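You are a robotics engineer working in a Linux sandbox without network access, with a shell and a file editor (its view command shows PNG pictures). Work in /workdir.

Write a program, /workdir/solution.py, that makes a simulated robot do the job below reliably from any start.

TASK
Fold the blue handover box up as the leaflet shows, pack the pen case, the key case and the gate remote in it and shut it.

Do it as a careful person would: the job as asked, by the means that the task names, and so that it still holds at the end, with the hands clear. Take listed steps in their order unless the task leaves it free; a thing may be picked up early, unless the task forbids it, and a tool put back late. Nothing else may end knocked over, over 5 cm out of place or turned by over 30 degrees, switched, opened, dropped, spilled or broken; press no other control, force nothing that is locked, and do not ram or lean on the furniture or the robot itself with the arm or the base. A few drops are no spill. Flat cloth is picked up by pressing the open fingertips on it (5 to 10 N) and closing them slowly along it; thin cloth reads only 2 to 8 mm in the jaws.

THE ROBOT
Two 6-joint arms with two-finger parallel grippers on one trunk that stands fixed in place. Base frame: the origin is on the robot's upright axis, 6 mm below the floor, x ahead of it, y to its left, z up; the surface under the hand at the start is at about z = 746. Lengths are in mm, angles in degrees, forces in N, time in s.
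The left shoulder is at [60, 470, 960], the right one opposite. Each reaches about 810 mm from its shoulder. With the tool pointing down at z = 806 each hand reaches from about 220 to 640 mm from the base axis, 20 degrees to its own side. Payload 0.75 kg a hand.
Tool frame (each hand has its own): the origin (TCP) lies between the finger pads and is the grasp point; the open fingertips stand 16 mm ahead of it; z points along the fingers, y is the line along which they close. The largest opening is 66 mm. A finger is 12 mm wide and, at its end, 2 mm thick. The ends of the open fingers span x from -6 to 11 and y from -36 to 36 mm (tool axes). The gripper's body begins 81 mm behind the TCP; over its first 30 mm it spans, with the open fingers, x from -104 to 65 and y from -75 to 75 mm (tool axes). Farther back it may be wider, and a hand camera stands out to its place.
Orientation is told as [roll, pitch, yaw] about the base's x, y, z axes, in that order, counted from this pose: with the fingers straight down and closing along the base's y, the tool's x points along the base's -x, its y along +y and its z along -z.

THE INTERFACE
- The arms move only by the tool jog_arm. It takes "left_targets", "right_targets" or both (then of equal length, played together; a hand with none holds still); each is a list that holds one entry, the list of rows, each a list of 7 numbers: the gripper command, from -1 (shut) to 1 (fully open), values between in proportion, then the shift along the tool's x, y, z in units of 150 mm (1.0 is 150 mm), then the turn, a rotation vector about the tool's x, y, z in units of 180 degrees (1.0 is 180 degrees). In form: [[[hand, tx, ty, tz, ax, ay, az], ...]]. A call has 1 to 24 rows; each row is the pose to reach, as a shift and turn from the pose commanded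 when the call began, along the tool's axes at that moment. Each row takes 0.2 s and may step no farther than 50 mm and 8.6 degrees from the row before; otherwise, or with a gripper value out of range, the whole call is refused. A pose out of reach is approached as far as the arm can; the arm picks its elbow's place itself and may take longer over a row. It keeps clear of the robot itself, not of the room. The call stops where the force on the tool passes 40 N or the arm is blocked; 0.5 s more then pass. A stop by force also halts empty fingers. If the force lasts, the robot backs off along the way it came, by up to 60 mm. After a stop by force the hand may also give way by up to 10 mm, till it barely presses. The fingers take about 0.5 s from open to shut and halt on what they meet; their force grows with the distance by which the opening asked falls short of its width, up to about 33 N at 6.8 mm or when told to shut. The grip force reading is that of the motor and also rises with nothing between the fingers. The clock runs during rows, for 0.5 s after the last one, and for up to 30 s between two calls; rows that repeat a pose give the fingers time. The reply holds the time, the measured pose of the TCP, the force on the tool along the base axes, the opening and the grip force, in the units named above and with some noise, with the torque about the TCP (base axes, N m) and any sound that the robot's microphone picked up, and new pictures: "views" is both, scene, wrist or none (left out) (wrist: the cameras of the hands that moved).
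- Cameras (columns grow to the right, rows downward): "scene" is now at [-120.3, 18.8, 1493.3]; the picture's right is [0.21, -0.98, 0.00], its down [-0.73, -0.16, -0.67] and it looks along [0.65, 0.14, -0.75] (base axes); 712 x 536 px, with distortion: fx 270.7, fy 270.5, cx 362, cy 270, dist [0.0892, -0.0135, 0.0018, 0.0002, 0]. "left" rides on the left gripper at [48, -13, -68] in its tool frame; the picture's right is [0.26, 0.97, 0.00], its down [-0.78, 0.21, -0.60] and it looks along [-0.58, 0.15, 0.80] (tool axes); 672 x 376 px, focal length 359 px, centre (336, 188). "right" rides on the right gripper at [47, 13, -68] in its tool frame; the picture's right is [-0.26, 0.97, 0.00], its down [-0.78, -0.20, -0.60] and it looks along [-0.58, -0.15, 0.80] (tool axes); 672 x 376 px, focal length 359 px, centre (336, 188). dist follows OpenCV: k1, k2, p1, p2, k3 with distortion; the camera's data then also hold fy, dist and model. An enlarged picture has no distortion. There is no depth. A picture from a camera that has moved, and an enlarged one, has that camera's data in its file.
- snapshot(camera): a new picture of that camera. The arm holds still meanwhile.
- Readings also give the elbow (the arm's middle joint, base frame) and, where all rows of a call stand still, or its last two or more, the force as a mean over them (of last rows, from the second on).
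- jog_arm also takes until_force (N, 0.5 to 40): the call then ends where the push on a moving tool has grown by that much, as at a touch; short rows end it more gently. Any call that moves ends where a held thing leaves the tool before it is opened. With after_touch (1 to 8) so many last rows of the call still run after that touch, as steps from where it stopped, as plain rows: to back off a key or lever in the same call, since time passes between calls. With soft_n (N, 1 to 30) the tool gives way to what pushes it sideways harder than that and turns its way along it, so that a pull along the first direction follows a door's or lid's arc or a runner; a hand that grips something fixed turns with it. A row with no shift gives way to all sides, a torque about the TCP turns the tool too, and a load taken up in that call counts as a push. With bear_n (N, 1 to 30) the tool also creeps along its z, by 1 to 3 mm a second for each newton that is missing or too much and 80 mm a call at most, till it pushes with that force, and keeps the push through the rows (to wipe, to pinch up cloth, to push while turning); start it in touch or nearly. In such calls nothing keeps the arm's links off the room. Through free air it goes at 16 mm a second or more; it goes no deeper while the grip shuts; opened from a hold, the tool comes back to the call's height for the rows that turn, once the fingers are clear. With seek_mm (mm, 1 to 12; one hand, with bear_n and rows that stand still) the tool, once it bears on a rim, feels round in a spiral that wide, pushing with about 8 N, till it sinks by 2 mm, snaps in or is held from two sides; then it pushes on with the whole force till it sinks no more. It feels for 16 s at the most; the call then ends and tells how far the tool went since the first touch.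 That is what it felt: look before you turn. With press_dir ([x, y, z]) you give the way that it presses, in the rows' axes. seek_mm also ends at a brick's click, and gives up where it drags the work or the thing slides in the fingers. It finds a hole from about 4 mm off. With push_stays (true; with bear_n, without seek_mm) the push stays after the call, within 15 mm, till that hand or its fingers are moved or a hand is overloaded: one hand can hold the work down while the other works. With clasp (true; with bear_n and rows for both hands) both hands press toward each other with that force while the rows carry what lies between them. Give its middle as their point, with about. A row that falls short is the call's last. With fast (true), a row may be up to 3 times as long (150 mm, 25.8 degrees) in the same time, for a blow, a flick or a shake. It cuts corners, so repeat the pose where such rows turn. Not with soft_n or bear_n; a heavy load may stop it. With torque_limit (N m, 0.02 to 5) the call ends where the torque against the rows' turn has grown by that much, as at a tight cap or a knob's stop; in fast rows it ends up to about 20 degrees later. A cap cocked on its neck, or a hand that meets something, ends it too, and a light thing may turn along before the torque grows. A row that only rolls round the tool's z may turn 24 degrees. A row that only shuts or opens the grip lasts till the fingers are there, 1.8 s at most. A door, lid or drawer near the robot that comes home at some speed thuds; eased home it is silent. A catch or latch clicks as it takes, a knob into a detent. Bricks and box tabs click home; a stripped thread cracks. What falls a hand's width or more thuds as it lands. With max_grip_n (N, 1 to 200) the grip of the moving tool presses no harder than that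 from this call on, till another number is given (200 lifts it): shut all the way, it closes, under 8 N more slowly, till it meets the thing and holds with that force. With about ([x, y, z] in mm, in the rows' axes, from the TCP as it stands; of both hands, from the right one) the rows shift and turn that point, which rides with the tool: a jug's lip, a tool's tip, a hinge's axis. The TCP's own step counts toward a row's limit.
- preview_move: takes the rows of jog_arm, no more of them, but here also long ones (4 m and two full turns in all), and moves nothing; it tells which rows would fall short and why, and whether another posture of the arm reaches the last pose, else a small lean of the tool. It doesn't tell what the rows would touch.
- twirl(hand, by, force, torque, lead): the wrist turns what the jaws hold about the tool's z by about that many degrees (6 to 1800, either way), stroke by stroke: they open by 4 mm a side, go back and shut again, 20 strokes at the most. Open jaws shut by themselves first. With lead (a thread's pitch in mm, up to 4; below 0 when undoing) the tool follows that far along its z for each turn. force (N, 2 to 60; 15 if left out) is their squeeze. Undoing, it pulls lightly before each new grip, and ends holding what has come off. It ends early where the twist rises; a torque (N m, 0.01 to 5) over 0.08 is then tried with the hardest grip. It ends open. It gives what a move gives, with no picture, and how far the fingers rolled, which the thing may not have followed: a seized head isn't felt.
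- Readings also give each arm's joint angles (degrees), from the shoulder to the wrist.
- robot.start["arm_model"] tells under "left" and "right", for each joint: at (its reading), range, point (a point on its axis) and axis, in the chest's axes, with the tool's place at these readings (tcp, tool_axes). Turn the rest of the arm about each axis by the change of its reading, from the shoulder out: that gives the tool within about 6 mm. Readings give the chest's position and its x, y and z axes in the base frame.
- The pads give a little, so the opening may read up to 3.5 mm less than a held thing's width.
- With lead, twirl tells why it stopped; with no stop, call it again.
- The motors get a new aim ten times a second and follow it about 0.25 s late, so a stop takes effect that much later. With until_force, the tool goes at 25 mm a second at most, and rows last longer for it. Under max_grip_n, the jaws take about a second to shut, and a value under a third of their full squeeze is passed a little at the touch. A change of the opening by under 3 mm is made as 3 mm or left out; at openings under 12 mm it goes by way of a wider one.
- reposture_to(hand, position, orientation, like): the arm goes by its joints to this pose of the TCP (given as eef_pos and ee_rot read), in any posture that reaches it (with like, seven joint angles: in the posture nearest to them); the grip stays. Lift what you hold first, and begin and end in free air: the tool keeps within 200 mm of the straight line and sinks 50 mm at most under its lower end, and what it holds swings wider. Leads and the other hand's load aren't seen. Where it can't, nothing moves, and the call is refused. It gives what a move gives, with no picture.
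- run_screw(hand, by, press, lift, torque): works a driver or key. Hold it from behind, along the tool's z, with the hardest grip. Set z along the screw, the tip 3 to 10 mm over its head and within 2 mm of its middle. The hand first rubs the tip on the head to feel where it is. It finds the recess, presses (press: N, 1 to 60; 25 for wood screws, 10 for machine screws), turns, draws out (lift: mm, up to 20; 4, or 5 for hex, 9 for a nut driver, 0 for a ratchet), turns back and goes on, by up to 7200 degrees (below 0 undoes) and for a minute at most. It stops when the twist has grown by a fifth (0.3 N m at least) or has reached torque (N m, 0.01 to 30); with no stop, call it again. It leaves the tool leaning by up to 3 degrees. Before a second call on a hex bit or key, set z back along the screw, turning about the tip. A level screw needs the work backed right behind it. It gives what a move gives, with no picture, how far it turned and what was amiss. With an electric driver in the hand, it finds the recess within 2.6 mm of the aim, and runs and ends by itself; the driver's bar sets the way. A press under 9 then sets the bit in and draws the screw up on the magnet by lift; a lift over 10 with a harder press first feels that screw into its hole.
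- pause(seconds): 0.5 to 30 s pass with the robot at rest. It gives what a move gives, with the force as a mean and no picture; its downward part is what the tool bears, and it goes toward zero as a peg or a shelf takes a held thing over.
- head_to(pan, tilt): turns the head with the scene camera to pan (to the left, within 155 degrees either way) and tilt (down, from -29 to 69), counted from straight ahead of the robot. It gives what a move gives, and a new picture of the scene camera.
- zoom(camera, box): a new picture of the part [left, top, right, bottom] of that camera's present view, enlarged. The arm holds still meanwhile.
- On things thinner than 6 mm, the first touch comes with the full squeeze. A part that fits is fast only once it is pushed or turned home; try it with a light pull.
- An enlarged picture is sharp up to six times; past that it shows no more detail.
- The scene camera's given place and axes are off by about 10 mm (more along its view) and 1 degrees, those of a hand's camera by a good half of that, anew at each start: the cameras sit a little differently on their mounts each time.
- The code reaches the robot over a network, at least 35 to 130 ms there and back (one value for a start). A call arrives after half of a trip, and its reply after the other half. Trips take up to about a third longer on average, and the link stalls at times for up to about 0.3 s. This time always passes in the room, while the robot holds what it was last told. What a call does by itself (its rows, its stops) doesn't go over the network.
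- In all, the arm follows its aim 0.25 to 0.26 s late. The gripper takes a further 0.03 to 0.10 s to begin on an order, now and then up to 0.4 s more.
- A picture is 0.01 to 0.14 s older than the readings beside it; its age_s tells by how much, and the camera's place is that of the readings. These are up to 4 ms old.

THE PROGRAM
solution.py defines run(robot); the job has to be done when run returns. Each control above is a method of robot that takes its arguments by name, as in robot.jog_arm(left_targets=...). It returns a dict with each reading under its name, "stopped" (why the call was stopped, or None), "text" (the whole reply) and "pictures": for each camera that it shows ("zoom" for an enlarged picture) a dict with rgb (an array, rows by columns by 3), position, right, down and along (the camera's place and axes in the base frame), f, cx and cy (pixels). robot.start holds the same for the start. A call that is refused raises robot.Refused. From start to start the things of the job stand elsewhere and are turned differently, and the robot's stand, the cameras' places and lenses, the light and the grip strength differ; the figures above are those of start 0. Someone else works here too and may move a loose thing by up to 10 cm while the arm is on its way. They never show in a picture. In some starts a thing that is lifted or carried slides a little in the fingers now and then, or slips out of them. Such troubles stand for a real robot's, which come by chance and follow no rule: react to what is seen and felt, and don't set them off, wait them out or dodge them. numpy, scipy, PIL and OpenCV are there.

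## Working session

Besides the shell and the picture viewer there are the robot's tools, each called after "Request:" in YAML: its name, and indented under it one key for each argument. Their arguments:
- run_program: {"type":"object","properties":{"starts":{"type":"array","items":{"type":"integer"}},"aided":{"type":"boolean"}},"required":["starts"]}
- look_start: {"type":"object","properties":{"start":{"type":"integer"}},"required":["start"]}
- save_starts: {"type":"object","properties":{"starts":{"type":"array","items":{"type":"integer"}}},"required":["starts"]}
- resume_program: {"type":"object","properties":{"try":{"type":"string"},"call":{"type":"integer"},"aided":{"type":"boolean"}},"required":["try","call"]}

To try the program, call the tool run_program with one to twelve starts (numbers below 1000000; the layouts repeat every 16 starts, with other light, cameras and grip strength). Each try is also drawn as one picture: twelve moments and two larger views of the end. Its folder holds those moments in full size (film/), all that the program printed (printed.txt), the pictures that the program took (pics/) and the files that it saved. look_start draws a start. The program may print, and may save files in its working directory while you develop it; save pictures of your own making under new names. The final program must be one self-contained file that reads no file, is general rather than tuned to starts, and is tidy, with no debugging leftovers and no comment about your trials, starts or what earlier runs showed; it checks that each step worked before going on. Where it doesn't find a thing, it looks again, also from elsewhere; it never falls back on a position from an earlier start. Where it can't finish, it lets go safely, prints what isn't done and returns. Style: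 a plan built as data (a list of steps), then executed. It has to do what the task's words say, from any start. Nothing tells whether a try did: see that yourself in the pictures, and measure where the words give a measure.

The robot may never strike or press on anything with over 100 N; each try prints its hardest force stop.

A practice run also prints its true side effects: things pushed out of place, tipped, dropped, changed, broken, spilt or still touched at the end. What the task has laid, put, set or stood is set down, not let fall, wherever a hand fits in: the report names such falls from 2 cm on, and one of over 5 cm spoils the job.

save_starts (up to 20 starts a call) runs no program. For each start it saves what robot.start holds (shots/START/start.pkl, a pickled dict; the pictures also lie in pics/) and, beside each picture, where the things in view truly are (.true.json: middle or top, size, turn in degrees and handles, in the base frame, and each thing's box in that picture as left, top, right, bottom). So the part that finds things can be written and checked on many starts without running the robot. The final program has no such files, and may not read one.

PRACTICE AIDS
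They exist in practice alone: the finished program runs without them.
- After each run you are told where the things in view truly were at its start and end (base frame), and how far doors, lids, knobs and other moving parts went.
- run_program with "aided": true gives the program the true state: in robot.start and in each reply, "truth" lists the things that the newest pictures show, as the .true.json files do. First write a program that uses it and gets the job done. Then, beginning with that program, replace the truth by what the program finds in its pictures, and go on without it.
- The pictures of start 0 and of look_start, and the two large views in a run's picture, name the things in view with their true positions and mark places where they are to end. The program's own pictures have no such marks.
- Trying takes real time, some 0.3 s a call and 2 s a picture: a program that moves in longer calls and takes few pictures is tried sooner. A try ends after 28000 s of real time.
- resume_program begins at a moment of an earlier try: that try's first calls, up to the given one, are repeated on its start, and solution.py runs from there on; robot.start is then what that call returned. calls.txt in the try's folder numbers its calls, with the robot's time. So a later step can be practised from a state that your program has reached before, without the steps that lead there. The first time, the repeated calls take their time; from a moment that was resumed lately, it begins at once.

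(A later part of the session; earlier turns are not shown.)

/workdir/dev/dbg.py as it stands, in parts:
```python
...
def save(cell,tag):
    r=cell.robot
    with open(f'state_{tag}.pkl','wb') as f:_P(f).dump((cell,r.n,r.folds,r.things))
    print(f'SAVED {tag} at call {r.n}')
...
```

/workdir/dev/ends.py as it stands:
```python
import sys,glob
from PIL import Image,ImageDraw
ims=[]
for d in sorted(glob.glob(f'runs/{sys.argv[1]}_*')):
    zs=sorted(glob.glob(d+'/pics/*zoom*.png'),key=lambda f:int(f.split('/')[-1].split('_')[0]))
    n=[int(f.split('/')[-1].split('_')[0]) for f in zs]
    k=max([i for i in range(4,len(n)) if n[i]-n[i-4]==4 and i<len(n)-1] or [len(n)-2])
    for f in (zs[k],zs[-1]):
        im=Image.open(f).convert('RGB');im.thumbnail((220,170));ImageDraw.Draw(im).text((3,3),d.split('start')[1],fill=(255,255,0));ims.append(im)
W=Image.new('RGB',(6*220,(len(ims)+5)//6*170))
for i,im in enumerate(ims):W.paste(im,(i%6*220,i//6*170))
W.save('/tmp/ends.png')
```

Request:
run_program:
  starts: [508,511,512,513,514,515,516,517,518,519,520,510]

```text
start 508: the program ran to its end; ended at 1798 s after 793 calls; force stops 0; side effects: none; picture: runs/130_start508/film.png
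truly, at the start (base frame, mm): blue handover box middle [351.0, 93.0, 734.0], turned 25.0 degrees; pen case middle [484.0, -251.0, 747.0], turned 86.0 degrees; blue handover box inside top [350.0, 95.0, 735.0], turned 25.0 degrees; key case middle [609.0, -288.0, 747.0], turned 89.0 degrees; gate remote middle [550.0, -237.0, 746.0], turned 77.0 degrees; blue handover box front wall middle [395.0, -2.0, 734.0], turned to -0.0 degrees (shut 90.0, open 0.0); blue handover box wall top middle [407.0, -28.0, 734.0], turned to -0.0 degrees (shut 90.0, open 0.0); blue handover box left side middle [242.0, 44.0, 734.0], turned to -0.0 degrees (shut 90.0, open 0.0); blue handover box left front ear middle [286.0, -52.0, 734.0], turned to -0.0 degrees (shut 90.0, open 0.0); blue handover box inner wall middle [418.0, -54.0, 734.0], turned to -0.0 degrees (shut 90.0, open 0.0); blue handover box back wall middle [308.0, 189.0, 734.0], turned to -0.0 degrees (shut 90.0, open 0.0); blue handover box right side middle [460.0, 143.0, 734.0], turned to -0.0 degrees (shut 90.0, open 0.0); blue handover box right front ear middle [503.0, 47.0, 734.0], turned to -0.0 degrees (shut 90.0, open 0.0); blue handover box right back ear middle [416.0, 238.0, 734.0], turned to 0.0 degrees (shut 90.0, open 0.0); blue handover box lid middle [266.0, 279.0, 734.0], turned to -0.0 degrees (shut 90.0, open 0.0); handover goods tray middle [548.0, -257.0, 737.0], turned 84.0 degrees
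truly, at the end (base frame, mm): blue handover box middle [410.0, 28.0, 734.0], turned 23.0 degrees; pen case middle [404.0, 58.0, 745.0], turned 23.0 degrees; blue handover box inside top [410.0, 30.0, 735.0], turned 23.0 degrees; key case middle [385.0, -10.0, 745.0], turned 23.0 degrees; gate remote middle [459.0, 24.0, 744.0], turned 23.0 degrees
truly, parts that move: blue handover box front wall turns from 90 (shut) to 0 (open) degrees: -0 at the start, -0 to 90.5 on the way, 89.5 at the end; blue handover box wall top turns from 90 (shut) to 0 (open) degrees: -0 at the start, -0 to 97.2 on the way, 94.3 at the end; blue handover box left side turns from 90 (shut) to 0 (open) degrees: -0 at the start, -0 to 144.1 on the way, 89.7 at the end; blue handover box left front ear turns from 90 (shut) to 0 (open) degrees: -0 at the start, -17.7 to 143.9 on the way, 89.6 at the end; blue handover box inner wall turns from 90 (shut) to 0 (open) degrees: -0 at the start, -0 to 104.6 on the way, 84.8 at the end; blue handover box back wall turns from 90 (shut) to 0 (open) degrees: -0 at the start, -0.9 to 90.5 on the way, 87.7 at the end; blue handover box right side turns from 90 (shut) to 0 (open) degrees: -0 at the start, -0 to 144.4 on the way, 89.7 at the end; blue handover box right front ear turns from 90 (shut) to 0 (open) degrees: -0 at the start, -18.5 to 141 on the way, 89.6 at the end
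While trying to pack the pen case: the pen case is not in the hand
The box is folded, packed and shut.

start 511: the program ran to its end; ended at 1844 s after 828 calls; force stops 0; side effects: none; picture: runs/130_start511/film.png
truly, at the start (base frame, mm): blue handover box middle [354.0, 232.0, 732.0], turned -18.0 degrees; pen case middle [461.0, -88.0, 745.0], turned -63.0 degrees; blue handover box inside top [355.0, 233.0, 733.0], turned -18.0 degrees; key case middle [335.0, -120.0, 745.0], turned -60.0 degrees; gate remote middle [412.0, -133.0, 744.0], turned -72.0 degrees; blue handover box back wall middle [386.0, 331.0, 732.0], turned to -0.0 degrees (shut 90.0, open 0.0); handover goods tray middle [403.0, -115.0, 735.0], turned -65.0 degrees; blue handover box right back ear middle [500.0, 294.0, 732.0], turned to 0.0 degrees (shut 90.0, open 0.0); blue handover box right side middle [468.0, 195.0, 732.0], turned to 0.0 degrees (shut 90.0, open 0.0); blue handover box lid middle [417.0, 426.0, 732.0], turned to 0.0 degrees (shut 90.0, open 0.0); blue handover box right lid wing middle [522.0, 396.0, 732.0], turned to 0.0 degrees (shut 90.0, open 0.0); handover box leaflet middle [684.0, 362.0, 863.0], turned -71.0 degrees; blue handover box left back ear middle [272.0, 367.0, 732.0], turned to 0.0 degrees (shut 90.0, open 0.0); blue handover box front wall middle [322.0, 132.0, 732.0], turned to -0.0 degrees (shut 90.0, open 0.0); blue handover box left side middle [240.0, 268.0, 732.0], turned to 0.0 degrees (shut 90.0, open 0.0); blue handover box right front ear middle [436.0, 95.0, 732.0], turned to -0.0 degrees (shut 90.0, open 0.0)
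truly, at the end (base frame, mm): blue handover box middle [334.0, 99.0, 732.0], turned 3.0 degrees; pen case middle [335.0, 131.0, 743.0], turned 5.0 degrees; blue handover box inside top [334.0, 101.0, 733.0], turned 3.0 degrees; key case middle [298.0, 73.0, 743.0], turned -177.0 degrees; gate remote middle [374.0, 84.0, 742.0], turned 5.0 degrees; blue handover box back wall middle [329.0, 179.0, 758.0], turned to 87.7 degrees (shut 90.0, open 0.0)
truly, parts that move: blue handover box back wall turns from 90 (shut) to 0 (open) degrees: -0 at the start, -0.4 to 90.5 on the way, 87.7 at the end; blue handover box right back ear turns from 90 (shut) to 0 (open) degrees: 0 at the start, -18.3 to 140.4 on the way, 89.5 at the end; blue handover box right side turns from 90 (shut) to 0 (open) degrees: 0 at the start, 0 to 144.2 on the way, 89.7 at the end; blue handover box lid turns from 90 (shut) to 0 (open) degrees: 0 at the start, -1.8 to 94.9 on the way, 94.9 at the end; blue handover box right lid wing turns from 90 (shut) to 0 (open) degrees: 0 at the start, -0.1 to 158 on the way, 93.5 at the end; blue handover box left back ear turns from 90 (shut) to 0 (open) degrees: 0 at the start, -19.4 to 145 on the way, 89.5 at the end; blue handover box front wall turns from 90 (shut) to 0 (open) degrees: -0 at the start, -0.1 to 90.4 on the way, 89.4 at the end; blue handover box left side turns from 90 (shut) to 0 (open) degrees: 0 at the start, 0 to 144.6 on the way, 89.7 at the end
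While trying to shut the lid: the lid is not seen to be shut
While trying to shut the lid: the lid is not seen to be shut
The box is folded, packed and shut.

start 512: the program ran to its end; ended at 1663 s after 740 calls; force stops 1, the hardest at 40 N; side effects: none; picture: runs/130_start512/film.png
truly, at the start (base frame, mm): blue handover box middle [463.0, 194.0, 739.0], turned -6.0 degrees; pen case middle [538.0, -149.0, 753.0], turned -81.0 degrees; blue handover box inside top [464.0, 196.0, 741.0], turned -6.0 degrees; key case middle [408.0, -139.0, 753.0], turned -78.0 degrees; gate remote middle [477.0, -176.0, 752.0], turned -90.0 degrees; blue handover box left front ear middle [333.0, 103.0, 739.0], turned to -0.0 degrees (shut 90.0, open 0.0); blue handover box left side middle [344.0, 207.0, 739.0], turned to 0.0 degrees (shut 90.0, open 0.0); blue handover box front wall middle [452.0, 90.0, 739.0], turned to -0.0 degrees (shut 90.0, open 0.0); blue handover box wall top middle [449.0, 61.0, 739.0], turned to -0.0 degrees (shut 90.0, open 0.0); blue handover box left back ear middle [356.0, 311.0, 739.0], turned to 0.0 degrees (shut 90.0, open 0.0); blue handover box inner wall middle [446.0, 33.0, 739.0], turned to -0.0 degrees (shut 90.0, open 0.0); handover goods tray middle [475.0, -156.0, 743.0], turned -83.0 degrees; blue handover box back wall middle [475.0, 299.0, 739.0], turned to -0.0 degrees (shut 90.0, open 0.0); blue handover box right front ear middle [571.0, 77.0, 739.0], turned to -0.0 degrees (shut 90.0, open 0.0); blue handover box right side middle [582.0, 181.0, 739.0], turned to 0.0 degrees (shut 90.0, open 0.0); blue handover box left lid wing middle [377.0, 412.0, 739.0], turned to 0.0 degrees (shut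 90.0, open 0.0)
truly, at the end (base frame, mm): blue handover box middle [418.0, 33.0, 739.0], turned 10.0 degrees; blue handover box inside top [418.0, 35.0, 741.0], turned 10.0 degrees
truly, parts that move: blue handover box left front ear turns from 90 (shut) to 0 (open) degrees: -0 at the start, -19.6 to 137.5 on the way, 89.6 at the end; blue handover box left side turns from 90 (shut) to 0 (open) degrees: 0 at the start, 0 to 144.8 on the way, 89.7 at the end; blue handover box front wall turns from 90 (shut) to 0 (open) degrees: -0 at the start, -0 to 90 on the way, 89.5 at the end; blue handover box wall top turns from 90 (shut) to 0 (open) degrees: -0 at the start, -0 to 97.1 on the way, 92.7 at the end; blue handover box left back ear turns from 90 (shut) to 0 (open) degrees: 0 at the start, -19.9 to 145.3 on the way, 89.5 at the end; blue handover box inner wall turns from 90 (shut) to 0 (open) degrees: -0 at the start, -0 to 100.2 on the way, 86.5 at the end; blue handover box back wall turns from 90 (shut) to 0 (open) degrees: -0 at the start, -0.6 to 90.5 on the way, 87.7 at the end; blue handover box right front ear turns from 90 (shut) to 0 (open) degrees: -0 at the start, -20.5 to 140.1 on the way, 89.6 at the end
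While trying to raise the first side: the left arm was stopped: stopped in row 12 (left hand): the force on the tool passed its limit at 40 N (the readings are from after the stop); the commanded pose is now the measured one
The box is folded, packed and shut.

start 513: the program ran to its end; ended at 1724 s after 783 calls; force stops 1, the hardest at 45 N; side effects: none; picture: runs/130_start513/film.png
truly, at the start (base frame, mm): blue handover box middle [324.0, 180.0, 744.0], turned 18.0 degrees; pen case middle [460.0, -154.0, 758.0], turned -85.0 degrees; blue handover box inside top [323.0, 181.0, 746.0], turned 18.0 degrees; key case middle [331.0, -135.0, 758.0], turned -82.0 degrees; gate remote middle [397.0, -177.0, 757.0], turned -94.0 degrees; blue handover box right side middle [438.0, 216.0, 744.0], turned to 0.0 degrees (shut 90.0, open 0.0); handover goods tray middle [396.0, -157.0, 748.0], turned -87.0 degrees; blue handover box right back ear middle [406.0, 315.0, 744.0], turned to 0.0 degrees (shut 90.0, open 0.0); blue handover box back wall middle [292.0, 280.0, 744.0], turned to -0.0 degrees (shut 90.0, open 0.0); blue handover box right front ear middle [469.0, 116.0, 744.0], turned to -0.0 degrees (shut 90.0, open 0.0); blue handover box front wall middle [355.0, 80.0, 744.0], turned to -0.0 degrees (shut 90.0, open 0.0); blue handover box wall top middle [364.0, 52.0, 744.0], turned to -0.0 degrees (shut 90.0, open 0.0); blue handover box inner wall middle [373.0, 25.0, 744.0], turned to -0.0 degrees (shut 90.0, open 0.0); blue handover box right lid wing middle [365.0, 410.0, 744.0], turned to 0.0 degrees (shut 90.0, open 0.0); blue handover box left side middle [210.0, 144.0, 744.0], turned to 0.0 degrees (shut 90.0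, open 0.0); blue handover box lid middle [262.0, 374.0, 744.0], turned to 0.0 degrees (shut 90.0, open 0.0)
truly, at the end (base frame, mm): blue handover box middle [379.0, 49.0, 744.0], turned 21.0 degrees; pen case middle [375.0, 77.0, 756.0], turned -159.0 degrees; blue handover box inside top [379.0, 50.0, 746.0], turned 21.0 degrees; key case middle [357.0, 13.0, 756.0], turned -159.0 degrees; gate remote middle [430.0, 41.0, 755.0], turned 21.0 degrees
truly, parts that move: blue handover box right side turns from 90 (shut) to 0 (open) degrees: 0 at the start, 0 to 144.8 on the way, 89.7 at the end; blue handover box right back ear turns from 90 (shut) to 0 (open) degrees: 0 at the start, -19.9 to 150.1 on the way, 89.5 at the end; blue handover box back wall turns from 90 (shut) to 0 (open) degrees: -0 at the start, -2.1 to 90.5 on the way, 87.7 at the end; blue handover box right front ear turns from 90 (shut) to 0 (open) degrees: -0 at the start, -19.6 to 142 on the way, 89.6 at the end; blue handover box front wall turns from 90 (shut) to 0 (open) degrees: -0 at the start, -0 to 90.4 on the way, 89.5 at the end; blue handover box wall top turns from 90 (shut) to 0 (open) degrees: -0 at the start, -0 to 95.6 on the way, 92.3 at the end; blue handover box inner wall turns from 90 (shut) to 0 (open) degrees: -0 at the start, -0 to 106.4 on the way, 86.9 at the end; blue handover box right lid wing turns from 90 (shut) to 0 (open) degrees: 0 at the start, -0.7 to 160.9 on the way, 94.8 at the end
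While trying to raise the second side: the left arm was stopped: stopped in row 3 (left hand): the force on the tool passed its limit at 45 N (the readings are from after the stop); the commanded pose is now the measured one
The box is folded, packed and shut.

start 514: the program ran to its end; ended at 1726 s after 795 calls; force stops 2, the hardest at 40 N; side effects: none; picture: runs/130_start514/film.png
truly, at the start (base frame, mm): blue handover box middle [410.0, 181.0, 745.0], turned 14.0 degrees; pen case middle [421.0, -165.0, 759.0], turned -94.0 degrees; blue handover box inside top [409.0, 182.0, 747.0], turned 14.0 degrees; key case middle [296.0, -127.0, 759.0], turned -91.0 degrees; gate remote middle [355.0, -178.0, 758.0], turned -103.0 degrees; handover goods tray middle [357.0, -159.0, 749.0], turned -96.0 degrees; blue handover box left side middle [293.0, 153.0, 745.0], turned to 0.0 degrees (shut 90.0, open 0.0); blue handover box left front ear middle [318.0, 51.0, 745.0], turned to -0.0 degrees (shut 90.0, open 0.0); blue handover box left back ear middle [269.0, 254.0, 745.0], turned to 0.0 degrees (shut 90.0, open 0.0); blue handover box inner wall middle [448.0, 23.0, 745.0], turned to -0.0 degrees (shut 90.0, open 0.0); blue handover box front wall middle [434.0, 79.0, 745.0], turned to -0.0 degrees (shut 90.0, open 0.0); blue handover box back wall middle [385.0, 283.0, 745.0], turned to -0.0 degrees (shut 90.0, open 0.0); blue handover box wall top middle [441.0, 51.0, 745.0], turned to -0.0 degrees (shut 90.0, open 0.0); blue handover box right side middle [526.0, 209.0, 745.0], turned to 0.0 degrees (shut 90.0, open 0.0); blue handover box left lid wing middle [255.0, 357.0, 745.0], turned to 0.0 degrees (shut 90.0,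 open 0.0); blue handover box lid middle [362.0, 379.0, 745.0], turned to 0.0 degrees (shut 90.0, open 0.0)
truly, at the end (base frame, mm): blue handover box middle [406.0, 57.0, 745.0], turned 19.0 degrees; blue handover box inside top [405.0, 59.0, 747.0], turned 19.0 degrees; key case middle [379.0, 22.0, 757.0], turned -161.0 degrees; gate remote middle [455.0, 48.0, 756.0], turned 18.0 degrees
truly, parts that move: blue handover box left side turns from 90 (shut) to 0 (open) degrees: 0 at the start, 0 to 144.6 on the way, 89.7 at the end; blue handover box left front ear turns from 90 (shut) to 0 (open) degrees: -0 at the start, -19 to 136.8 on the way, 89.6 at the end; blue handover box left back ear turns from 90 (shut) to 0 (open) degrees: 0 at the start, -19.3 to 146 on the way, 89.5 at the end; blue handover box inner wall turns from 90 (shut) to 0 (open) degrees: -0 at the start, -0 to 107.7 on the way, 85.3 at the end; blue handover box front wall turns from 90 (shut) to 0 (open) degrees: -0 at the start, -0 to 90.4 on the way, 89.5 at the end; blue handover box back wall turns from 90 (shut) to 0 (open) degrees: -0 at the start, -3.3 to 90.5 on the way, 87.8 at the end; blue handover box wall top turns from 90 (shut) to 0 (open) degrees: -0 at the start, -0 to 94.3 on the way, 93.9 at the end; blue handover box right side turns from 90 (shut) to 0 (open) degrees: 0 at the start, 0 to 145.7 on the way, 90 at the end
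While trying to raise the first side: the left arm was stopped: stopped in row 2 (left hand): the force on the tool passed its limit at 40 N (the readings are from after the stop); the commanded pose is now the measured one
While trying to raise the first side: the left arm was stopped: stopped in row 8 (left hand): the force on the tool passed its limit at 40 N (the readings are from after the stop); the commanded pose is now the measured one
The box is folded, packed and shut.

start 515: the program ran to its end; ended at 1766 s after 800 calls; force stops 0; side effects: none; picture: runs/130_start515/film.png
truly, at the start (base frame, mm): blue handover box middle [413.0, 125.0, 749.0], turned 26.0 degrees; pen case middle [497.0, -225.0, 763.0], turned -88.0 degrees; blue handover box inside top [412.0, 127.0, 751.0], turned 26.0 degrees; key case middle [369.0, -201.0, 763.0], turned -85.0 degrees; gate remote middle [433.0, -246.0, 762.0], turned -97.0 degrees; blue handover box left side middle [305.0, 72.0, 749.0], turned to 0.0 degrees (shut 90.0, open 0.0); handover goods tray middle [433.0, -226.0, 753.0], turned -90.0 degrees; blue handover box left front ear middle [352.0, -22.0, 749.0], turned to -0.0 degrees (shut 90.0, open 0.0); blue handover box left back ear middle [259.0, 165.0, 749.0], turned to 0.0 degrees (shut 90.0, open 0.0); blue handover box front wall middle [459.0, 31.0, 749.0], turned to -0.0 degrees (shut 90.0, open 0.0); blue handover box back wall middle [366.0, 219.0, 749.0], turned to -0.0 degrees (shut 90.0, open 0.0); blue handover box wall top middle [472.0, 6.0, 749.0], turned to -0.0 degrees (shut 90.0, open 0.0); blue handover box inner wall middle [485.0, -20.0, 749.0], turned to -0.0 degrees (shut 90.0, open 0.0);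 blue handover box right side middle [520.0, 179.0, 749.0], turned to -0.0 degrees (shut 90.0, open 0.0); blue handover box left lid wing middle [223.0, 263.0, 749.0], turned to 0.0 degrees (shut 90.0, open 0.0); blue handover box lid middle [322.0, 308.0, 749.0], turned to -0.0 degrees (shut 90.0, open 0.0)
truly, at the end (base frame, mm): blue handover box middle [398.0, 20.0, 749.0], turned 29.0 degrees; pen case middle [388.0, 47.0, 761.0], turned -151.0 degrees; blue handover box inside top [397.0, 22.0, 751.0], turned 29.0 degrees; key case middle [371.0, -24.0, 761.0], turned 28.0 degrees; handover goods tray middle [433.0, -226.0, 753.0], turned -90.0 degrees
truly, parts that move: blue handover box left side turns from 90 (shut) to 0 (open) degrees: 0 at the start, 0 to 146 on the way, 89.7 at the end; blue handover box left front ear turns from 90 (shut) to 0 (open) degrees: -0 at the start, -22.5 to 143.3 on the way, 89.6 at the end; blue handover box left back ear turns from 90 (shut) to 0 (open) degrees: 0 at the start, -22.8 to 146.2 on the way, 89.5 at the end; blue handover box front wall turns from 90 (shut) to 0 (open) degrees: -0 at the start, -0 to 90.4 on the way, 89.4 at the end; blue handover box back wall turns from 90 (shut) to 0 (open) degrees: -0 at the start, -0.7 to 90.5 on the way, 87.7 at the end; blue handover box wall top turns from 90 (shut) to 0 (open) degrees: -0 at the start, -0 to 96.9 on the way, 88.5 at the end; blue handover box inner wall turns from 90 (shut) to 0 (open) degrees: -0 at the start, -0 to 106.2 on the way, 90.7 at the end; blue handover box right side turns from 90 (shut) to 0 (open) degrees: -0 at the start, -0 to 143.9 on the way, 89.7 at the end
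The box is folded, packed and shut.

start 516: the program ran to its end; ended at 1755 s after 809 calls; force stops 0; side effects: none; picture: runs/130_start516/film.png
truly, at the start (base frame, mm): blue handover box middle [433.0, 88.0, 747.0], turned -2.0 degrees; pen case middle [443.0, -246.0, 760.0], turned -86.0 degrees; blue handover box inside top [433.0, 90.0, 748.0], turned -2.0 degrees; key case middle [315.0, -226.0, 760.0], turned -83.0 degrees; gate remote middle [380.0, -268.0, 759.0], turned -95.0 degrees; blue handover box left side middle [313.0, 91.0, 747.0], turned to 0.0 degrees (shut 90.0, open 0.0); blue handover box left front ear middle [310.0, -14.0, 747.0], turned to -0.0 degrees (shut 90.0, open 0.0); blue handover box front wall middle [430.0, -17.0, 747.0], turned to -0.0 degrees (shut 90.0, open 0.0); blue handover box wall top middle [429.0, -46.0, 747.0], turned to -0.0 degrees (shut 90.0, open 0.0); blue handover box left back ear middle [316.0, 195.0, 747.0], turned to 0.0 degrees (shut 90.0, open 0.0); blue handover box inner wall middle [428.0, -74.0, 747.0], turned to -0.0 degrees (shut 90.0, open 0.0); blue handover box back wall middle [436.0, 193.0, 747.0], turned to -0.0 degrees (shut 90.0, open 0.0); handover goods tray middle [380.0, -248.0, 750.0], turned -88.0 degrees; blue handover box right side middle [552.0, 84.0, 747.0], turned to 0.0 degrees (shut 90.0, open 0.0); blue handover box right front ear middle [549.0, -20.0, 747.0], turned to -0.0 degrees (shut 90.0, open 0.0); blue handover box right back ear middle [555.0, 189.0, 747.0], turned to 0.0 degrees (shut 90.0, open 0.0)
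truly, at the end (base frame, mm): blue handover box middle [410.0, 47.0, 747.0], turned 19.0 degrees; blue handover box inside top [409.0, 49.0, 748.0], turned 19.0 degrees; key case middle [384.0, 12.0, 758.0], turned -161.0 degrees; handover goods tray middle [380.0, -248.0, 750.0], turned -88.0 degrees
truly, parts that move: blue handover box left side turns from 90 (shut) to 0 (open) degrees: 0 at the start, 0 to 144.8 on the way, 89.7 at the end; blue handover box left front ear turns from 90 (shut) to 0 (open) degrees: -0 at the start, -19.5 to 133.5 on the way, 89.6 at the end; blue handover box front wall turns from 90 (shut) to 0 (open) degrees: -0 at the start, -0.1 to 90.5 on the way, 89.5 at the end; blue handover box wall top turns from 90 (shut) to 0 (open) degrees: -0 at the start, -0 to 96.8 on the way, 92.7 at the end; blue handover box left back ear turns from 90 (shut) to 0 (open) degrees: 0 at the start, -19.8 to 143.3 on the way, 89.5 at the end; blue handover box inner wall turns from 90 (shut) to 0 (open) degrees: -0 at the start, -0 to 105 on the way, 86.5 at the end; blue handover box back wall turns from 90 (shut) to 0 (open) degrees: -0 at the start, -3.7 to 90.5 on the way, 87.7 at the end; blue handover box right side turns from 90 (shut) to 0 (open) degrees: 0 at the start, 0 to 144.7 on the way, 89.7 at the end
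The box is folded, packed and shut.

start 517: the program ran to its end; ended at 1741 s after 773 calls; force stops 1, the hardest at 40 N; side effects: none; picture: runs/130_start517/film.png
truly, at the start (base frame, mm): blue handover box middle [446.0, 213.0, 751.0], turned 8.0 degrees; pen case middle [456.0, -146.0, 764.0], turned -84.0 degrees; blue handover box inside top [445.0, 215.0, 752.0], turned 8.0 degrees; key case middle [327.0, -130.0, 764.0], turned -81.0 degrees; gate remote middle [393.0, -171.0, 763.0], turned -93.0 degrees; blue handover box back wall middle [431.0, 317.0, 751.0], turned to -0.0 degrees (shut 90.0, open 0.0); blue handover box left side middle [327.0, 197.0, 751.0], turned to 0.0 degrees (shut 90.0, open 0.0); blue handover box right side middle [564.0, 230.0, 751.0], turned to 0.0 degrees (shut 90.0, open 0.0); blue handover box left back ear middle [313.0, 300.0, 751.0], turned to 0.0 degrees (shut 90.0, open 0.0); blue handover box right back ear middle [549.0, 333.0, 751.0], turned to 0.0 degrees (shut 90.0, open 0.0); blue handover box front wall middle [460.0, 109.0, 751.0], turned to -0.0 degrees (shut 90.0, open 0.0); handover goods tray middle [392.0, -151.0, 754.0], turned -86.0 degrees; blue handover box lid middle [417.0, 415.0, 751.0], turned to 0.0 degrees (shut 90.0, open 0.0); blue handover box wall top middle [464.0, 81.0, 751.0], turned to -0.0 degrees (shut 90.0, open 0.0); blue handover box left front ear middle [342.0, 93.0, 751.0], turned to -0.0 degrees (shut 90.0, open 0.0); blue handover box right front ear middle [579.0, 126.0, 751.0], turned to -0.0 degrees (shut 90.0, open 0.0)
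truly, at the end (base frame, mm): blue handover box middle [388.0, 46.0, 751.0], turned 2.0 degrees; blue handover box inside top [388.0, 48.0, 752.0], turned 2.0 degrees
truly, parts that move: blue handover box back wall turns from 90 (shut) to 0 (open) degrees: -0 at the start, -3.9 to 90.5 on the way, 87.7 at the end; blue handover box left side turns from 90 (shut) to 0 (open) degrees: 0 at the start, 0 to 144.3 on the way, 89.7 at the end; blue handover box right side turns from 90 (shut) to 0 (open) degrees: 0 at the start, 0 to 145.3 on the way, 89.7 at the end; blue handover box left back ear turns from 90 (shut) to 0 (open) degrees: 0 at the start, -18.6 to 143.6 on the way, 89.5 at the end; blue handover box right back ear turns from 90 (shut) to 0 (open) degrees: 0 at the start, -21.1 to 147 on the way, 89.5 at the end; blue handover box front wall turns from 90 (shut) to 0 (open) degrees: -0 at the start, -0.2 to 90.4 on the way, 89.4 at the end; blue handover box lid turns from 90 (shut) to 0 (open) degrees: 0 at the start, -2.4 to 94.8 on the way, 94.8 at the end; blue handover box wall top turns from 90 (shut) to 0 (open) degrees: -0 at the start, -0 to 96.9 on the way, 91.1 at the end
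While trying to raise the second side: the left arm was stopped: stopped in row 9 (left hand): the force on the tool passed its limit at 40 N (the readings are from after the stop); the commanded pose is now the measured one
The box is folded, packed and shut.

start 518: the program ran to its end; ended at 1802 s after 804 calls; force stops 1, the hardest at 40 N; side effects: none; picture: runs/130_start518/film.png
truly, at the start (base frame, mm): blue handover box middle [400.0, 77.0, 737.0], turned 18.0 degrees; pen case middle [425.0, -229.0, 750.0], turned -84.0 degrees; blue handover box inside top [399.0, 78.0, 738.0], turned 18.0 degrees; key case middle [295.0, -212.0, 750.0], turned -81.0 degrees; gate remote middle [362.0, -253.0, 749.0], turned -93.0 degrees; handover goods tray middle [361.0, -233.0, 740.0], turned -86.0 degrees; blue handover box left side middle [286.0, 41.0, 737.0], turned to 0.0 degrees (shut 90.0, open 0.0); blue handover box left back ear middle [254.0, 140.0, 737.0], turned to 0.0 degrees (shut 90.0, open 0.0); blue handover box left front ear middle [318.0, -59.0, 737.0], turned to -0.0 degrees (shut 90.0, open 0.0); blue handover box back wall middle [368.0, 177.0, 737.0], turned to -0.0 degrees (shut 90.0, open 0.0); blue handover box front wall middle [432.0, -23.0, 737.0], turned to -0.0 degrees (shut 90.0, open 0.0); blue handover box wall top middle [440.0, -51.0, 737.0], turned to -0.0 degrees (shut 90.0, open 0.0); blue handover box left lid wing middle [233.0, 242.0, 737.0], turned to 0.0 degrees (shut 90.0, open 0.0); blue handover box inner wall middle [449.0, -78.0, 737.0], turned to -0.0 degrees (shut 90.0, open 0.0); blue handover box lid middle [338.0, 272.0, 737.0], turned to 0.0 degrees (shut 90.0, open 0.0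); blue handover box right side middle [514.0, 113.0, 737.0], turned to 0.0 degrees (shut 90.0, open 0.0)
truly, at the end (base frame, mm): blue handover box middle [435.0, 52.0, 737.0], turned 13.0 degrees; blue handover box inside top [435.0, 53.0, 738.0], turned 13.0 degrees; gate remote middle [486.0, 37.0, 747.0], turned -164.0 degrees
truly, parts that move: blue handover box left side turns from 90 (shut) to 0 (open) degrees: 0 at the start, 0 to 144.3 on the way, 89.7 at the end; blue handover box left back ear turns from 90 (shut) to 0 (open) degrees: 0 at the start, -18.6 to 147.3 on the way, 89.5 at the end; blue handover box left front ear turns from 90 (shut) to 0 (open) degrees: -0 at the start, -18.3 to 144.7 on the way, 89.6 at the end; blue handover box back wall turns from 90 (shut) to 0 (open) degrees: -0 at the start, -0.5 to 90.5 on the way, 87.7 at the end; blue handover box front wall turns from 90 (shut) to 0 (open) degrees: -0 at the start, -0 to 90.3 on the way, 89.4 at the end; blue handover box wall top turns from 90 (shut) to 0 (open) degrees: -0 at the start, -0 to 96.7 on the way, 90.6 at the end; blue handover box left lid wing turns from 90 (shut) to 0 (open) degrees: 0 at the start, -2.6 to 155.9 on the way, 92.2 at the end; blue handover box inner wall turns from 90 (shut) to 0 (open) degrees: -0 at the start, -0 to 103.4 on the way, 88.6 at the end
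While trying to raise the second side: the left arm was stopped: stopped in row 2 (left hand): the force on the tool passed its limit at 40 N (the readings are from after the stop); the commanded pose is now the measured one
The box is folded, packed and shut.

start 519: the program ran to its end; ended at 1767 s after 785 calls; force stops 0; side effects: none; picture: runs/130_start519/film.png
truly, at the start (base frame, mm): blue handover box middle [399.0, 16.0, 737.0], turned 0.0 degrees; pen case middle [455.0, -321.0, 751.0], turned -85.0 degrees; blue handover box inside top [399.0, 17.0, 739.0], turned 0.0 degrees; key case middle [326.0, -301.0, 751.0], turned -82.0 degrees; gate remote middle [392.0, -343.0, 750.0], turned -94.0 degrees; blue handover box left side middle [279.0, 15.0, 737.0], turned to 0.0 degrees (shut 90.0, open 0.0); blue handover box front wall middle [400.0, -89.0, 737.0], turned to -0.0 degrees (shut 90.0, open 0.0); blue handover box left front ear middle [280.0, -90.0, 737.0], turned to -0.0 degrees (shut 90.0, open 0.0); blue handover box back wall middle [398.0, 120.0, 737.0], turned to -0.0 degrees (shut 90.0, open 0.0); blue handover box left back ear middle [278.0, 119.0, 737.0], turned to 0.0 degrees (shut 90.0, open 0.0); blue handover box wall top middle [400.0, -118.0, 737.0], turned to -0.0 degrees (shut 90.0, open 0.0); blue handover box inner wall middle [400.0, -147.0, 737.0], turned to -0.0 degrees (shut 90.0, open 0.0); blue handover box right side middle [518.0, 17.0, 737.0], turned to 0.0 degrees (shut 90.0, open 0.0); handover goods tray middle [391.0, -323.0, 741.0], turned -87.0 degrees; blue handover box right front ear middle [519.0, -88.0, 737.0], turned to -0.0 degrees (shut 90.0, open 0.0); blue handover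 box right back ear middle [517.0, 121.0, 737.0], turned to 0.0 degrees (shut 90.0, open 0.0)
truly, at the end (base frame, mm): blue handover box middle [417.0, 52.0, 737.0], turned 18.0 degrees; pen case middle [411.0, 81.0, 749.0], turned -162.0 degrees; blue handover box inside top [417.0, 54.0, 739.0], turned 18.0 degrees; key case middle [388.0, 17.0, 749.0], turned -163.0 degrees; handover goods tray middle [391.0, -323.0, 741.0], turned -87.0 degrees
truly, parts that move: blue handover box left side turns from 90 (shut) to 0 (open) degrees: 0 at the start, 0 to 144.7 on the way, 89.7 at the end; blue handover box front wall turns from 90 (shut) to 0 (open) degrees: -0 at the start, -0.1 to 90.4 on the way, 89.4 at the end; blue handover box left front ear turns from 90 (shut) to 0 (open) degrees: -0 at the start, -19.3 to 133.7 on the way, 89.6 at the end; blue handover box back wall turns from 90 (shut) to 0 (open) degrees: -0 at the start, -1 to 90.5 on the way, 87.7 at the end; blue handover box left back ear turns from 90 (shut) to 0 (open) degrees: 0 at the start, -19.6 to 147.3 on the way, 89.5 at the end; blue handover box wall top turns from 90 (shut) to 0 (open) degrees: -0 at the start, -0.1 to 96.9 on the way, 91.9 at the end; blue handover box inner wall turns from 90 (shut) to 0 (open) degrees: -0 at the start, -0 to 108.1 on the way, 87.3 at the end; blue handover box right side turns from 90 (shut) to 0 (open) degrees: 0 at the start, 0 to 144.5 on the way, 89.7 at the end
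The box is folded, packed and shut.

start 520: the program ran to its end; ended at 1686 s after 757 calls; force stops 0; side effects: none; picture: runs/130_start520/film.png
truly, at the start (base frame, mm): blue handover box middle [443.0, 264.0, 732.0], turned -169.0 degrees; pen case middle [592.0, -143.0, 745.0], turned -79.0 degrees; blue handover box inside top [443.0, 263.0, 733.0], turned -169.0 degrees; key case middle [461.0, -139.0, 745.0], turned -76.0 degrees; gate remote middle [532.0, -173.0, 744.0], turned -88.0 degrees; blue handover box back wall middle [463.0, 162.0, 732.0], turned to -0.0 degrees (shut 90.0, open 0.0); blue handover box right back ear middle [345.0, 139.0, 732.0], turned to 0.0 degrees (shut 90.0, open 0.0); blue handover box right side middle [325.0, 242.0, 732.0], turned to 0.0 degrees (shut 90.0, open 0.0); blue handover box lid middle [481.0, 64.0, 732.0], turned to 0.0 degrees (shut 90.0, open 0.0); blue handover box right lid wing middle [375.0, 40.0, 732.0], turned to 0.0 degrees (shut 90.0, open 0.0); blue handover box left back ear middle [580.0, 185.0, 732.0], turned to 0.0 degrees (shut 90.0, open 0.0); blue handover box front wall middle [423.0, 367.0, 732.0], turned to -0.0 degrees (shut 90.0, open 0.0); blue handover box left side middle [560.0, 287.0, 732.0], turned to 0.0 degrees (shut 90.0, open 0.0); blue handover box right front ear middle [306.0, 345.0, 732.0], turned to -0.0 degrees (shut 90.0, open 0.0); blue handover box wall top middle [418.0, 396.0, 732.0], turned to -0.0 degrees (shut 90.0, open 0.0); blue handover box left lid wing middle [589.0, 81.0, 732.0], turned to 0.0 degrees (shut 90.0, open 0.0)
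truly, at the end (base frame, mm): blue handover box middle [405.0, 17.0, 732.0], turned 11.0 degrees; blue handover box inside top [404.0, 18.0, 733.0], turned 11.0 degrees; key case middle [369.0, -16.0, 743.0], turned 10.0 degrees; gate remote middle [452.0, 1.0, 742.0], turned -169.0 degrees
truly, parts that move: blue handover box back wall turns from 90 (shut) to 0 (open) degrees: -0 at the start, -0.8 to 90.5 on the way, 87.7 at the end; blue handover box right back ear turns from 90 (shut) to 0 (open) degrees: 0 at the start, -20.3 to 141.2 on the way, 89.5 at the end; blue handover box right side turns from 90 (shut) to 0 (open) degrees: 0 at the start, 0 to 144.9 on the way, 89.7 at the end; blue handover box lid turns from 90 (shut) to 0 (open) degrees: 0 at the start, -1.7 to 94.9 on the way, 94.8 at the end; blue handover box right lid wing turns from 90 (shut) to 0 (open) degrees: 0 at the start, -1.6 to 159.7 on the way, 94.9 at the end; blue handover box left back ear turns from 90 (shut) to 0 (open) degrees: 0 at the start, -21.6 to 146.9 on the way, 89.5 at the end; blue handover box front wall turns from 90 (shut) to 0 (open) degrees: -0 at the start, -0 to 90.4 on the way, 89.5 at the end; blue handover box left side turns from 90 (shut) to 0 (open) degrees: 0 at the start, 0 to 145.5 on the way, 89.7 at the end
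The box is folded, packed and shut.

start 510: the program ran to its end; ended at 1862 s after 768 calls; force stops 1, the hardest at 40 N; side effects: none; picture: runs/130_start510/film.png
truly, at the start (base frame, mm): blue handover box middle [413.0, 20.0, 747.0], turned -37.0 degrees; pen case middle [399.0, -366.0, 760.0], turned -100.0 degrees; blue handover box inside top [414.0, 22.0, 748.0], turned -37.0 degrees; key case middle [278.0, -316.0, 760.0], turned -97.0 degrees; gate remote middle [332.0, -373.0, 759.0], turned -109.0 degrees; blue handover box left front ear middle [255.0, 8.0, 747.0], turned to -0.0 degrees (shut 90.0, open 0.0); blue handover box front wall middle [350.0, -63.0, 747.0], turned to -0.0 degrees (shut 90.0, open 0.0); blue handover box wall top middle [333.0, -87.0, 747.0], turned to -0.0 degrees (shut 90.0, open 0.0); blue handover box inner wall middle [316.0, -109.0, 747.0], turned to 0.0 degrees (shut 90.0, open 0.0); blue handover box left side middle [317.0, 92.0, 747.0], turned to 0.0 degrees (shut 90.0, open 0.0); blue handover box right front ear middle [446.0, -135.0, 747.0], turned to -0.0 degrees (shut 90.0, open 0.0); handover goods tray middle [336.0, -353.0, 750.0], turned -102.0 degrees; blue handover box left back ear middle [380.0, 176.0, 747.0], turned to 0.0 degrees (shut 90.0, open 0.0); blue handover box right side middle [509.0, -51.0, 747.0], turned to 0.0 degrees (shut 90.0, open 0.0); blue handover box back wall middle [476.0, 104.0, 747.0], turned to -0.0 degrees (shut 90.0, open 0.0); blue handover box right back ear middle [571.0, 32.0, 747.0], turned to 0.0 degrees (shut 90.0, open 0.0)
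truly, at the end (base frame, mm): blue handover box middle [435.0, 61.0, 747.0], turned 14.0 degrees; blue handover box inside top [434.0, 63.0, 748.0], turned 14.0 degrees; key case middle [400.0, 28.0, 758.0], turned 14.0 degrees; gate remote middle [486.0, 48.0, 757.0], turned -167.0 degrees; handover goods tray middle [336.0, -353.0, 750.0], turned -102.0 degrees
truly, parts that move: blue handover box left front ear turns from 90 (shut) to 0 (open) degrees: -0 at the start, -18.6 to 135.5 on the way, 89.6 at the end; blue handover box front wall turns from 90 (shut) to 0 (open) degrees: -0 at the start, -0 to 90.4 on the way, 89.4 at the end; blue handover box wall top turns from 90 (shut) to 0 (open) degrees: -0 at the start, -0 to 104.7 on the way, 91.2 at the end; blue handover box inner wall turns from 90 (shut) to 0 (open) degrees: 0 at the start, 0 to 105.9 on the way, 88 at the end; blue handover box left side turns from 90 (shut) to 0 (open) degrees: 0 at the start, 0 to 144.4 on the way, 89.7 at the end; blue handover box right front ear turns from 90 (shut) to 0 (open) degrees: -0 at the start, -19.3 to 141.3 on the way, 89.6 at the end; blue handover box left back ear turns from 90 (shut) to 0 (open) degrees: 0 at the start, -18.9 to 139.3 on the way, 89.5 at the end; blue handover box right side turns from 90 (shut) to 0 (open) degrees: 0 at the start, 0 to 144.7 on the way, 89.7 at the end
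While trying to raise the first side: the left arm was stopped: stopped in row 13 (left hand): the force on the tool passed its limit at 40 N (the readings are from after the stop); the commanded pose is now the measured one
The box is folded, packed and shut.
```

```bash
cd /workdir && cmp solution.py final_v6.py && echo same && python3 dev/ends.py 130 && ls -la /tmp/ends.png
```

```text
same
-rw-r--r-- 1 agent agent 1142777 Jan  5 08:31 /tmp/ends.png
```

View /tmp/ends.png

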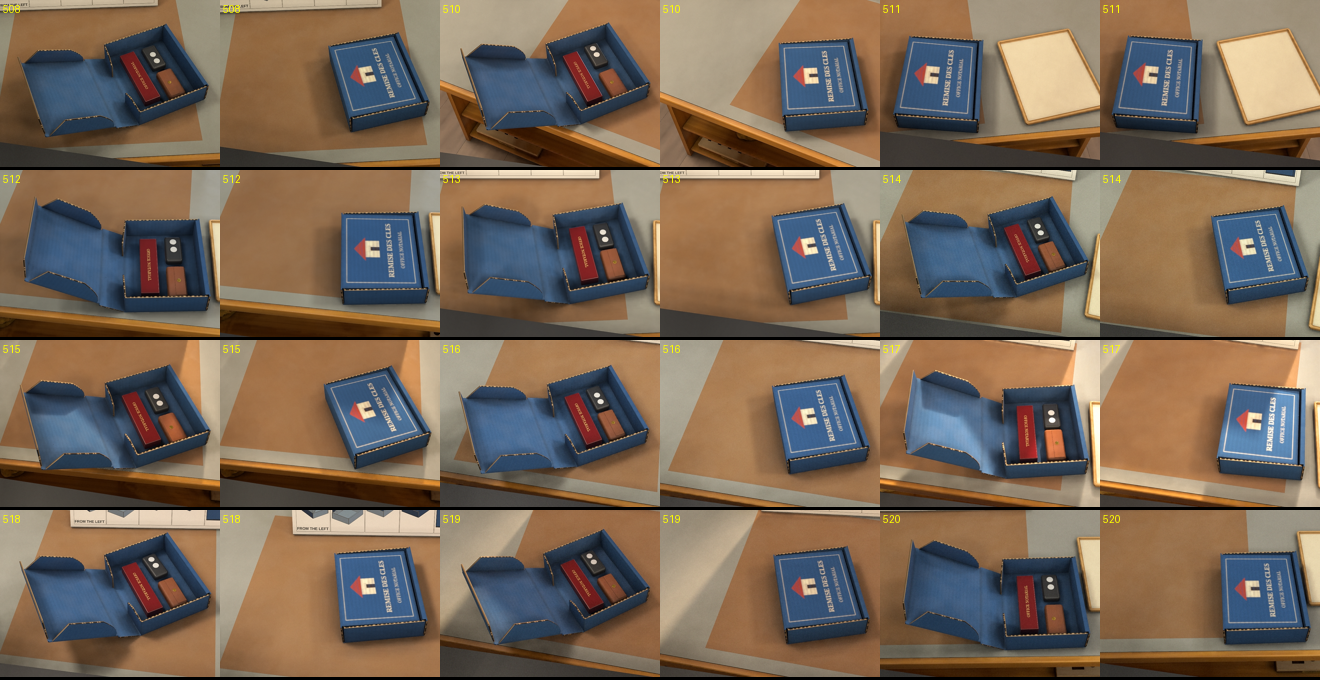

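```bash
cd /workdir && cat dev/ends.py && ls && grep -nE "open\(|pickle|truth|imwrite|\.save\(|start [0-9]|run [0-9]|earlier|trial" solution.py | head -20; python3 -m pyflakes solution.py 2>/dev/null | head; tail -90 solution.py
```

```text
import sys,glob
from PIL import Image,ImageDraw
ims=[]
for d in sorted(glob.glob(f'runs/{sys.argv[1]}_*')):
    zs=sorted(glob.glob(d+'/pics/*zoom*.png'),key=lambda f:int(f.split('/')[-1].split('_')[0]))
    n=[int(f.split('/')[-1].split('_')[0]) for f in zs]
    k=max([i for i in range(4,len(n)) if n[i]-n[i-4]==4 and i<len(n)-1] or [len(n)-2])
    for f in (zs[k],zs[-1]):
        im=Image.open(f).convert('RGB');im.thumbnail((220,170));ImageDraw.Draw(im).text((3,3),d.split('start')[1],fill=(255,255,0));ims.append(im)
W=Image.new('RGB',(6*220,(len(ims)+5)//6*170))
for i,im in enumerate(ims):W.paste(im,(i%6*220,i//6*170))
W.save('/tmp/ends.png')
__pycache__
dev
final_v1.py
final_v2.py
final_v3.py
final_v4.py
final_v5.py
final_v6.py
pics
runs
shots
solution.py
src
src_ctx10
src_ctx11
src_ctx12
src_ctx13
src_ctx14
src_ctx15
src_ctx16
src_ctx17
src_ctx18a
src_ctx7
src_ctx8
src_ctx9
src_v5
start0
    box = track(view, cell.box.folded(SHUT), {"lid": (60, 105)})
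    ajar = [{"back": back, "lid": lid} for back in (40, 65, 88) for lid in (30, 70)]
    return Edges(view, box).agree(110) and lid_is_down(box) and not card_shows(view, box, ajar)


def shut_lid(cell):
    cell.obstacles["tray"] = planes_of(apply(cell.tray, EMPTY_TRAY))
    for _ in range(4):
        if box_is_shut(cell):
            return
        cell.look(LID_CREASES)
        if not lid_is_down(cell.box):
            swing_lid_shut(cell)
            cell.box = cell.box.folded({"back": 88, "lid": 92})
    raise Trouble("the lid is not seen to be shut")


# ---------------------------------------------------------------- the plan

PLAN = [
    ("find the flat blank, the tray and the leaflet's stand", look_round),
    ("calibrate the left hand", calibrate, "left"),
    ("calibrate the right hand", calibrate, "right"),
    ("choose the side to begin with", order_sides),
    ("raise the first side", raise_side, 0),
    ("crease the first side well", overbend_side, 0),
    ("raise the second side", raise_side, 1),
    ("crease the second side well", overbend_side, 1),
    ("turn in the left back ear", turn_ear_in, ("back ear", -1), 84, 152),
    ("turn in the left front ear", turn_ear_in, ("front ear", -1), 80, 146),
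    ("turn in the right front ear", turn_ear_in, ("front ear", 1), 80, 146),
    ("turn in the right back ear", turn_ear_in, ("back ear", 1), 84, 152),
    ("set the right side upright again", straighten_side, 1),
    ("raise the front wall", raise_front),
    ("crease the front wall's top", bend_top),
    ("roll the inner wall over into its slots", lock_front),
    ("square the left back ear", turn_ear_in, ("back ear", -1), 83, 146),
    ("square the right back ear", turn_ear_in, ("back ear", 1), 83, 146),
    ("raise the back wall", raise_back),
    ("fold in the lid's left wing", fold_wing, -1),
    ("crease the left wing well", nip_wing, -1),
    ("fold in the lid's right wing", fold_wing, 1),
    ("crease the right wing well", nip_wing, 1),
    ("fold in the lid's flap", fold_flap),
    ("pack the pen case", pack, [PEN_CASE], True),
    ("pack the key case", pack, [KEY_CASE], True),
    ("pack the gate remote", pack, [REMOTE], True),
    ("draw nearer and pack what lay too far off", pack, ITEMS),
    ("see that all three lie in the box", pack, ITEMS),
    ("shut the lid", shut_lid),
]


def let_go(cell):
    """Free both hands from whatever they hold or touch, and take them away: backward, or else up or off the robot's body."""
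    cell.hold = None
    for arm in sorted(cell.arms, key=lambda arm: -arm.tip()[2]):
        for way in (-arm.tool[:3, 2], unit(X + 3 * Z), unit(3 * X + Z)):
            try:
                arm.recover()
                if arm.tip()[2] < cell.table + 220:
                    if arm.grip == 0 and arm.opening > 25:
                        arm.move(shift(Z * (cell.table + 12 - arm.tip()[2])) @ arm.target, pace=5)
                    arm.jaws(min(OPEN, arm.opening + 12), 3)
                    arm.move(arm.raised(shift(60 * way) @ arm.target, 0), pace=12)
                cell.park(arm)
                break
            except (Trouble, cell.robot.Refused) as trouble:
                print(f"While letting go: {trouble}")


def carry_out(cell, what, step, *arguments):
    """Do one step of the plan, beginning it afresh after trouble. Returns whether it is done."""
    for _ in range(8):
        try:
            step(cell, *arguments)
            return True
        except (Trouble, cell.robot.Refused) as trouble:
            print(f"While trying to {what}: {trouble}")
            let_go(cell)
    return False


def run(robot):
    cell = Cell(robot)
    for number, entry in enumerate(PLAN):
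        if not carry_out(cell, *entry):
            print("Not done:", "; ".join(what for what, *_ in PLAN[number:]))
            return
    print("The box is folded, packed and shut.")
```

```bash
cd /workdir && d=$(ls -d runs/130_*511*) && echo $d && ls $d && cat $d/printed.txt && python3 - <<'E'
import glob
from PIL import Image,ImageDraw
d=glob.glob('/workdir/runs/130_*511*')[0]
zs=sorted(glob.glob(d+'/pics/*zoom*.png'),key=lambda f:int(f.split('/')[-1].split('_')[0]))
print(len(zs))
zs=zs[-48:][::2]
W=Image.new('RGB',(6*220,4*170))
for i,f in enumerate(zs):
    im=Image.open(f).convert('RGB');im.thumbnail((220,170));ImageDraw.Draw(im).text((3,3),f.split('/')[-1][:4],fill=(255,255,0));W.paste(im,(i%6*220,i//6*170))
W.save('/tmp/e511.png')
E
for x in runs/130_*; do echo "== $x"; cat $x/printed.txt; done
```

```text
runs/130_start511
calls.txt
film
film.png
pics
printed.txt
solution.py
While trying to shut the lid: the lid is not seen to be shut
While trying to shut the lid: the lid is not seen to be shut
The box is folded, packed and shut.
168
== runs/130_start508
While trying to pack the pen case: the pen case is not in the hand
The box is folded, packed and shut.
== runs/130_start510
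While trying to raise the first side: the left arm was stopped: stopped in row 13 (left hand): the force on the tool passed its limit at 40 N (the readings are from after the stop); the commanded pose is now the measured one
The box is folded, packed and shut.
== runs/130_start511
While trying to shut the lid: the lid is not seen to be shut
While trying to shut the lid: the lid is not seen to be shut
The box is folded, packed and shut.
== runs/130_start512
While trying to raise the first side: the left arm was stopped: stopped in row 12 (left hand): the force on the tool passed its limit at 40 N (the readings are from after the stop); the commanded pose is now the measured one
The box is folded, packed and shut.
== runs/130_start513
While trying to raise the second side: the left arm was stopped: stopped in row 3 (left hand): the force on the tool passed its limit at 45 N (the readings are from after the stop); the commanded pose is now the measured one
The box is folded, packed and shut.
== runs/130_start514
While trying to raise the first side: the left arm was stopped: stopped in row 2 (left hand): the force on the tool passed its limit at 40 N (the readings are from after the stop); the commanded pose is now the measured one
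While trying to raise the first side: the left arm was stopped: stopped in row 8 (left hand): the force on the tool passed its limit at 40 N (the readings are from after the stop); the commanded pose is now the measured one
The box is folded, packed and shut.
== runs/130_start515
The box is folded, packed and shut.
== runs/130_start516
The box is folded, packed and shut.
== runs/130_start517
While trying to raise the second side: the left arm was stopped: stopped in row 9 (left hand): the force on the tool passed its limit at 40 N (the readings are from after the stop); the commanded pose is now the measured one
The box is folded, packed and shut.
== runs/130_start518
While trying to raise the second side: the left arm was stopped: stopped in row 2 (left hand): the force on the tool passed its limit at 40 N (the readings are from after the stop); the commanded pose is now the measured one
The box is folded, packed and shut.
== runs/130_start519
The box is folded, packed and shut.
== runs/130_start520
The box is folded, packed and shut.
```

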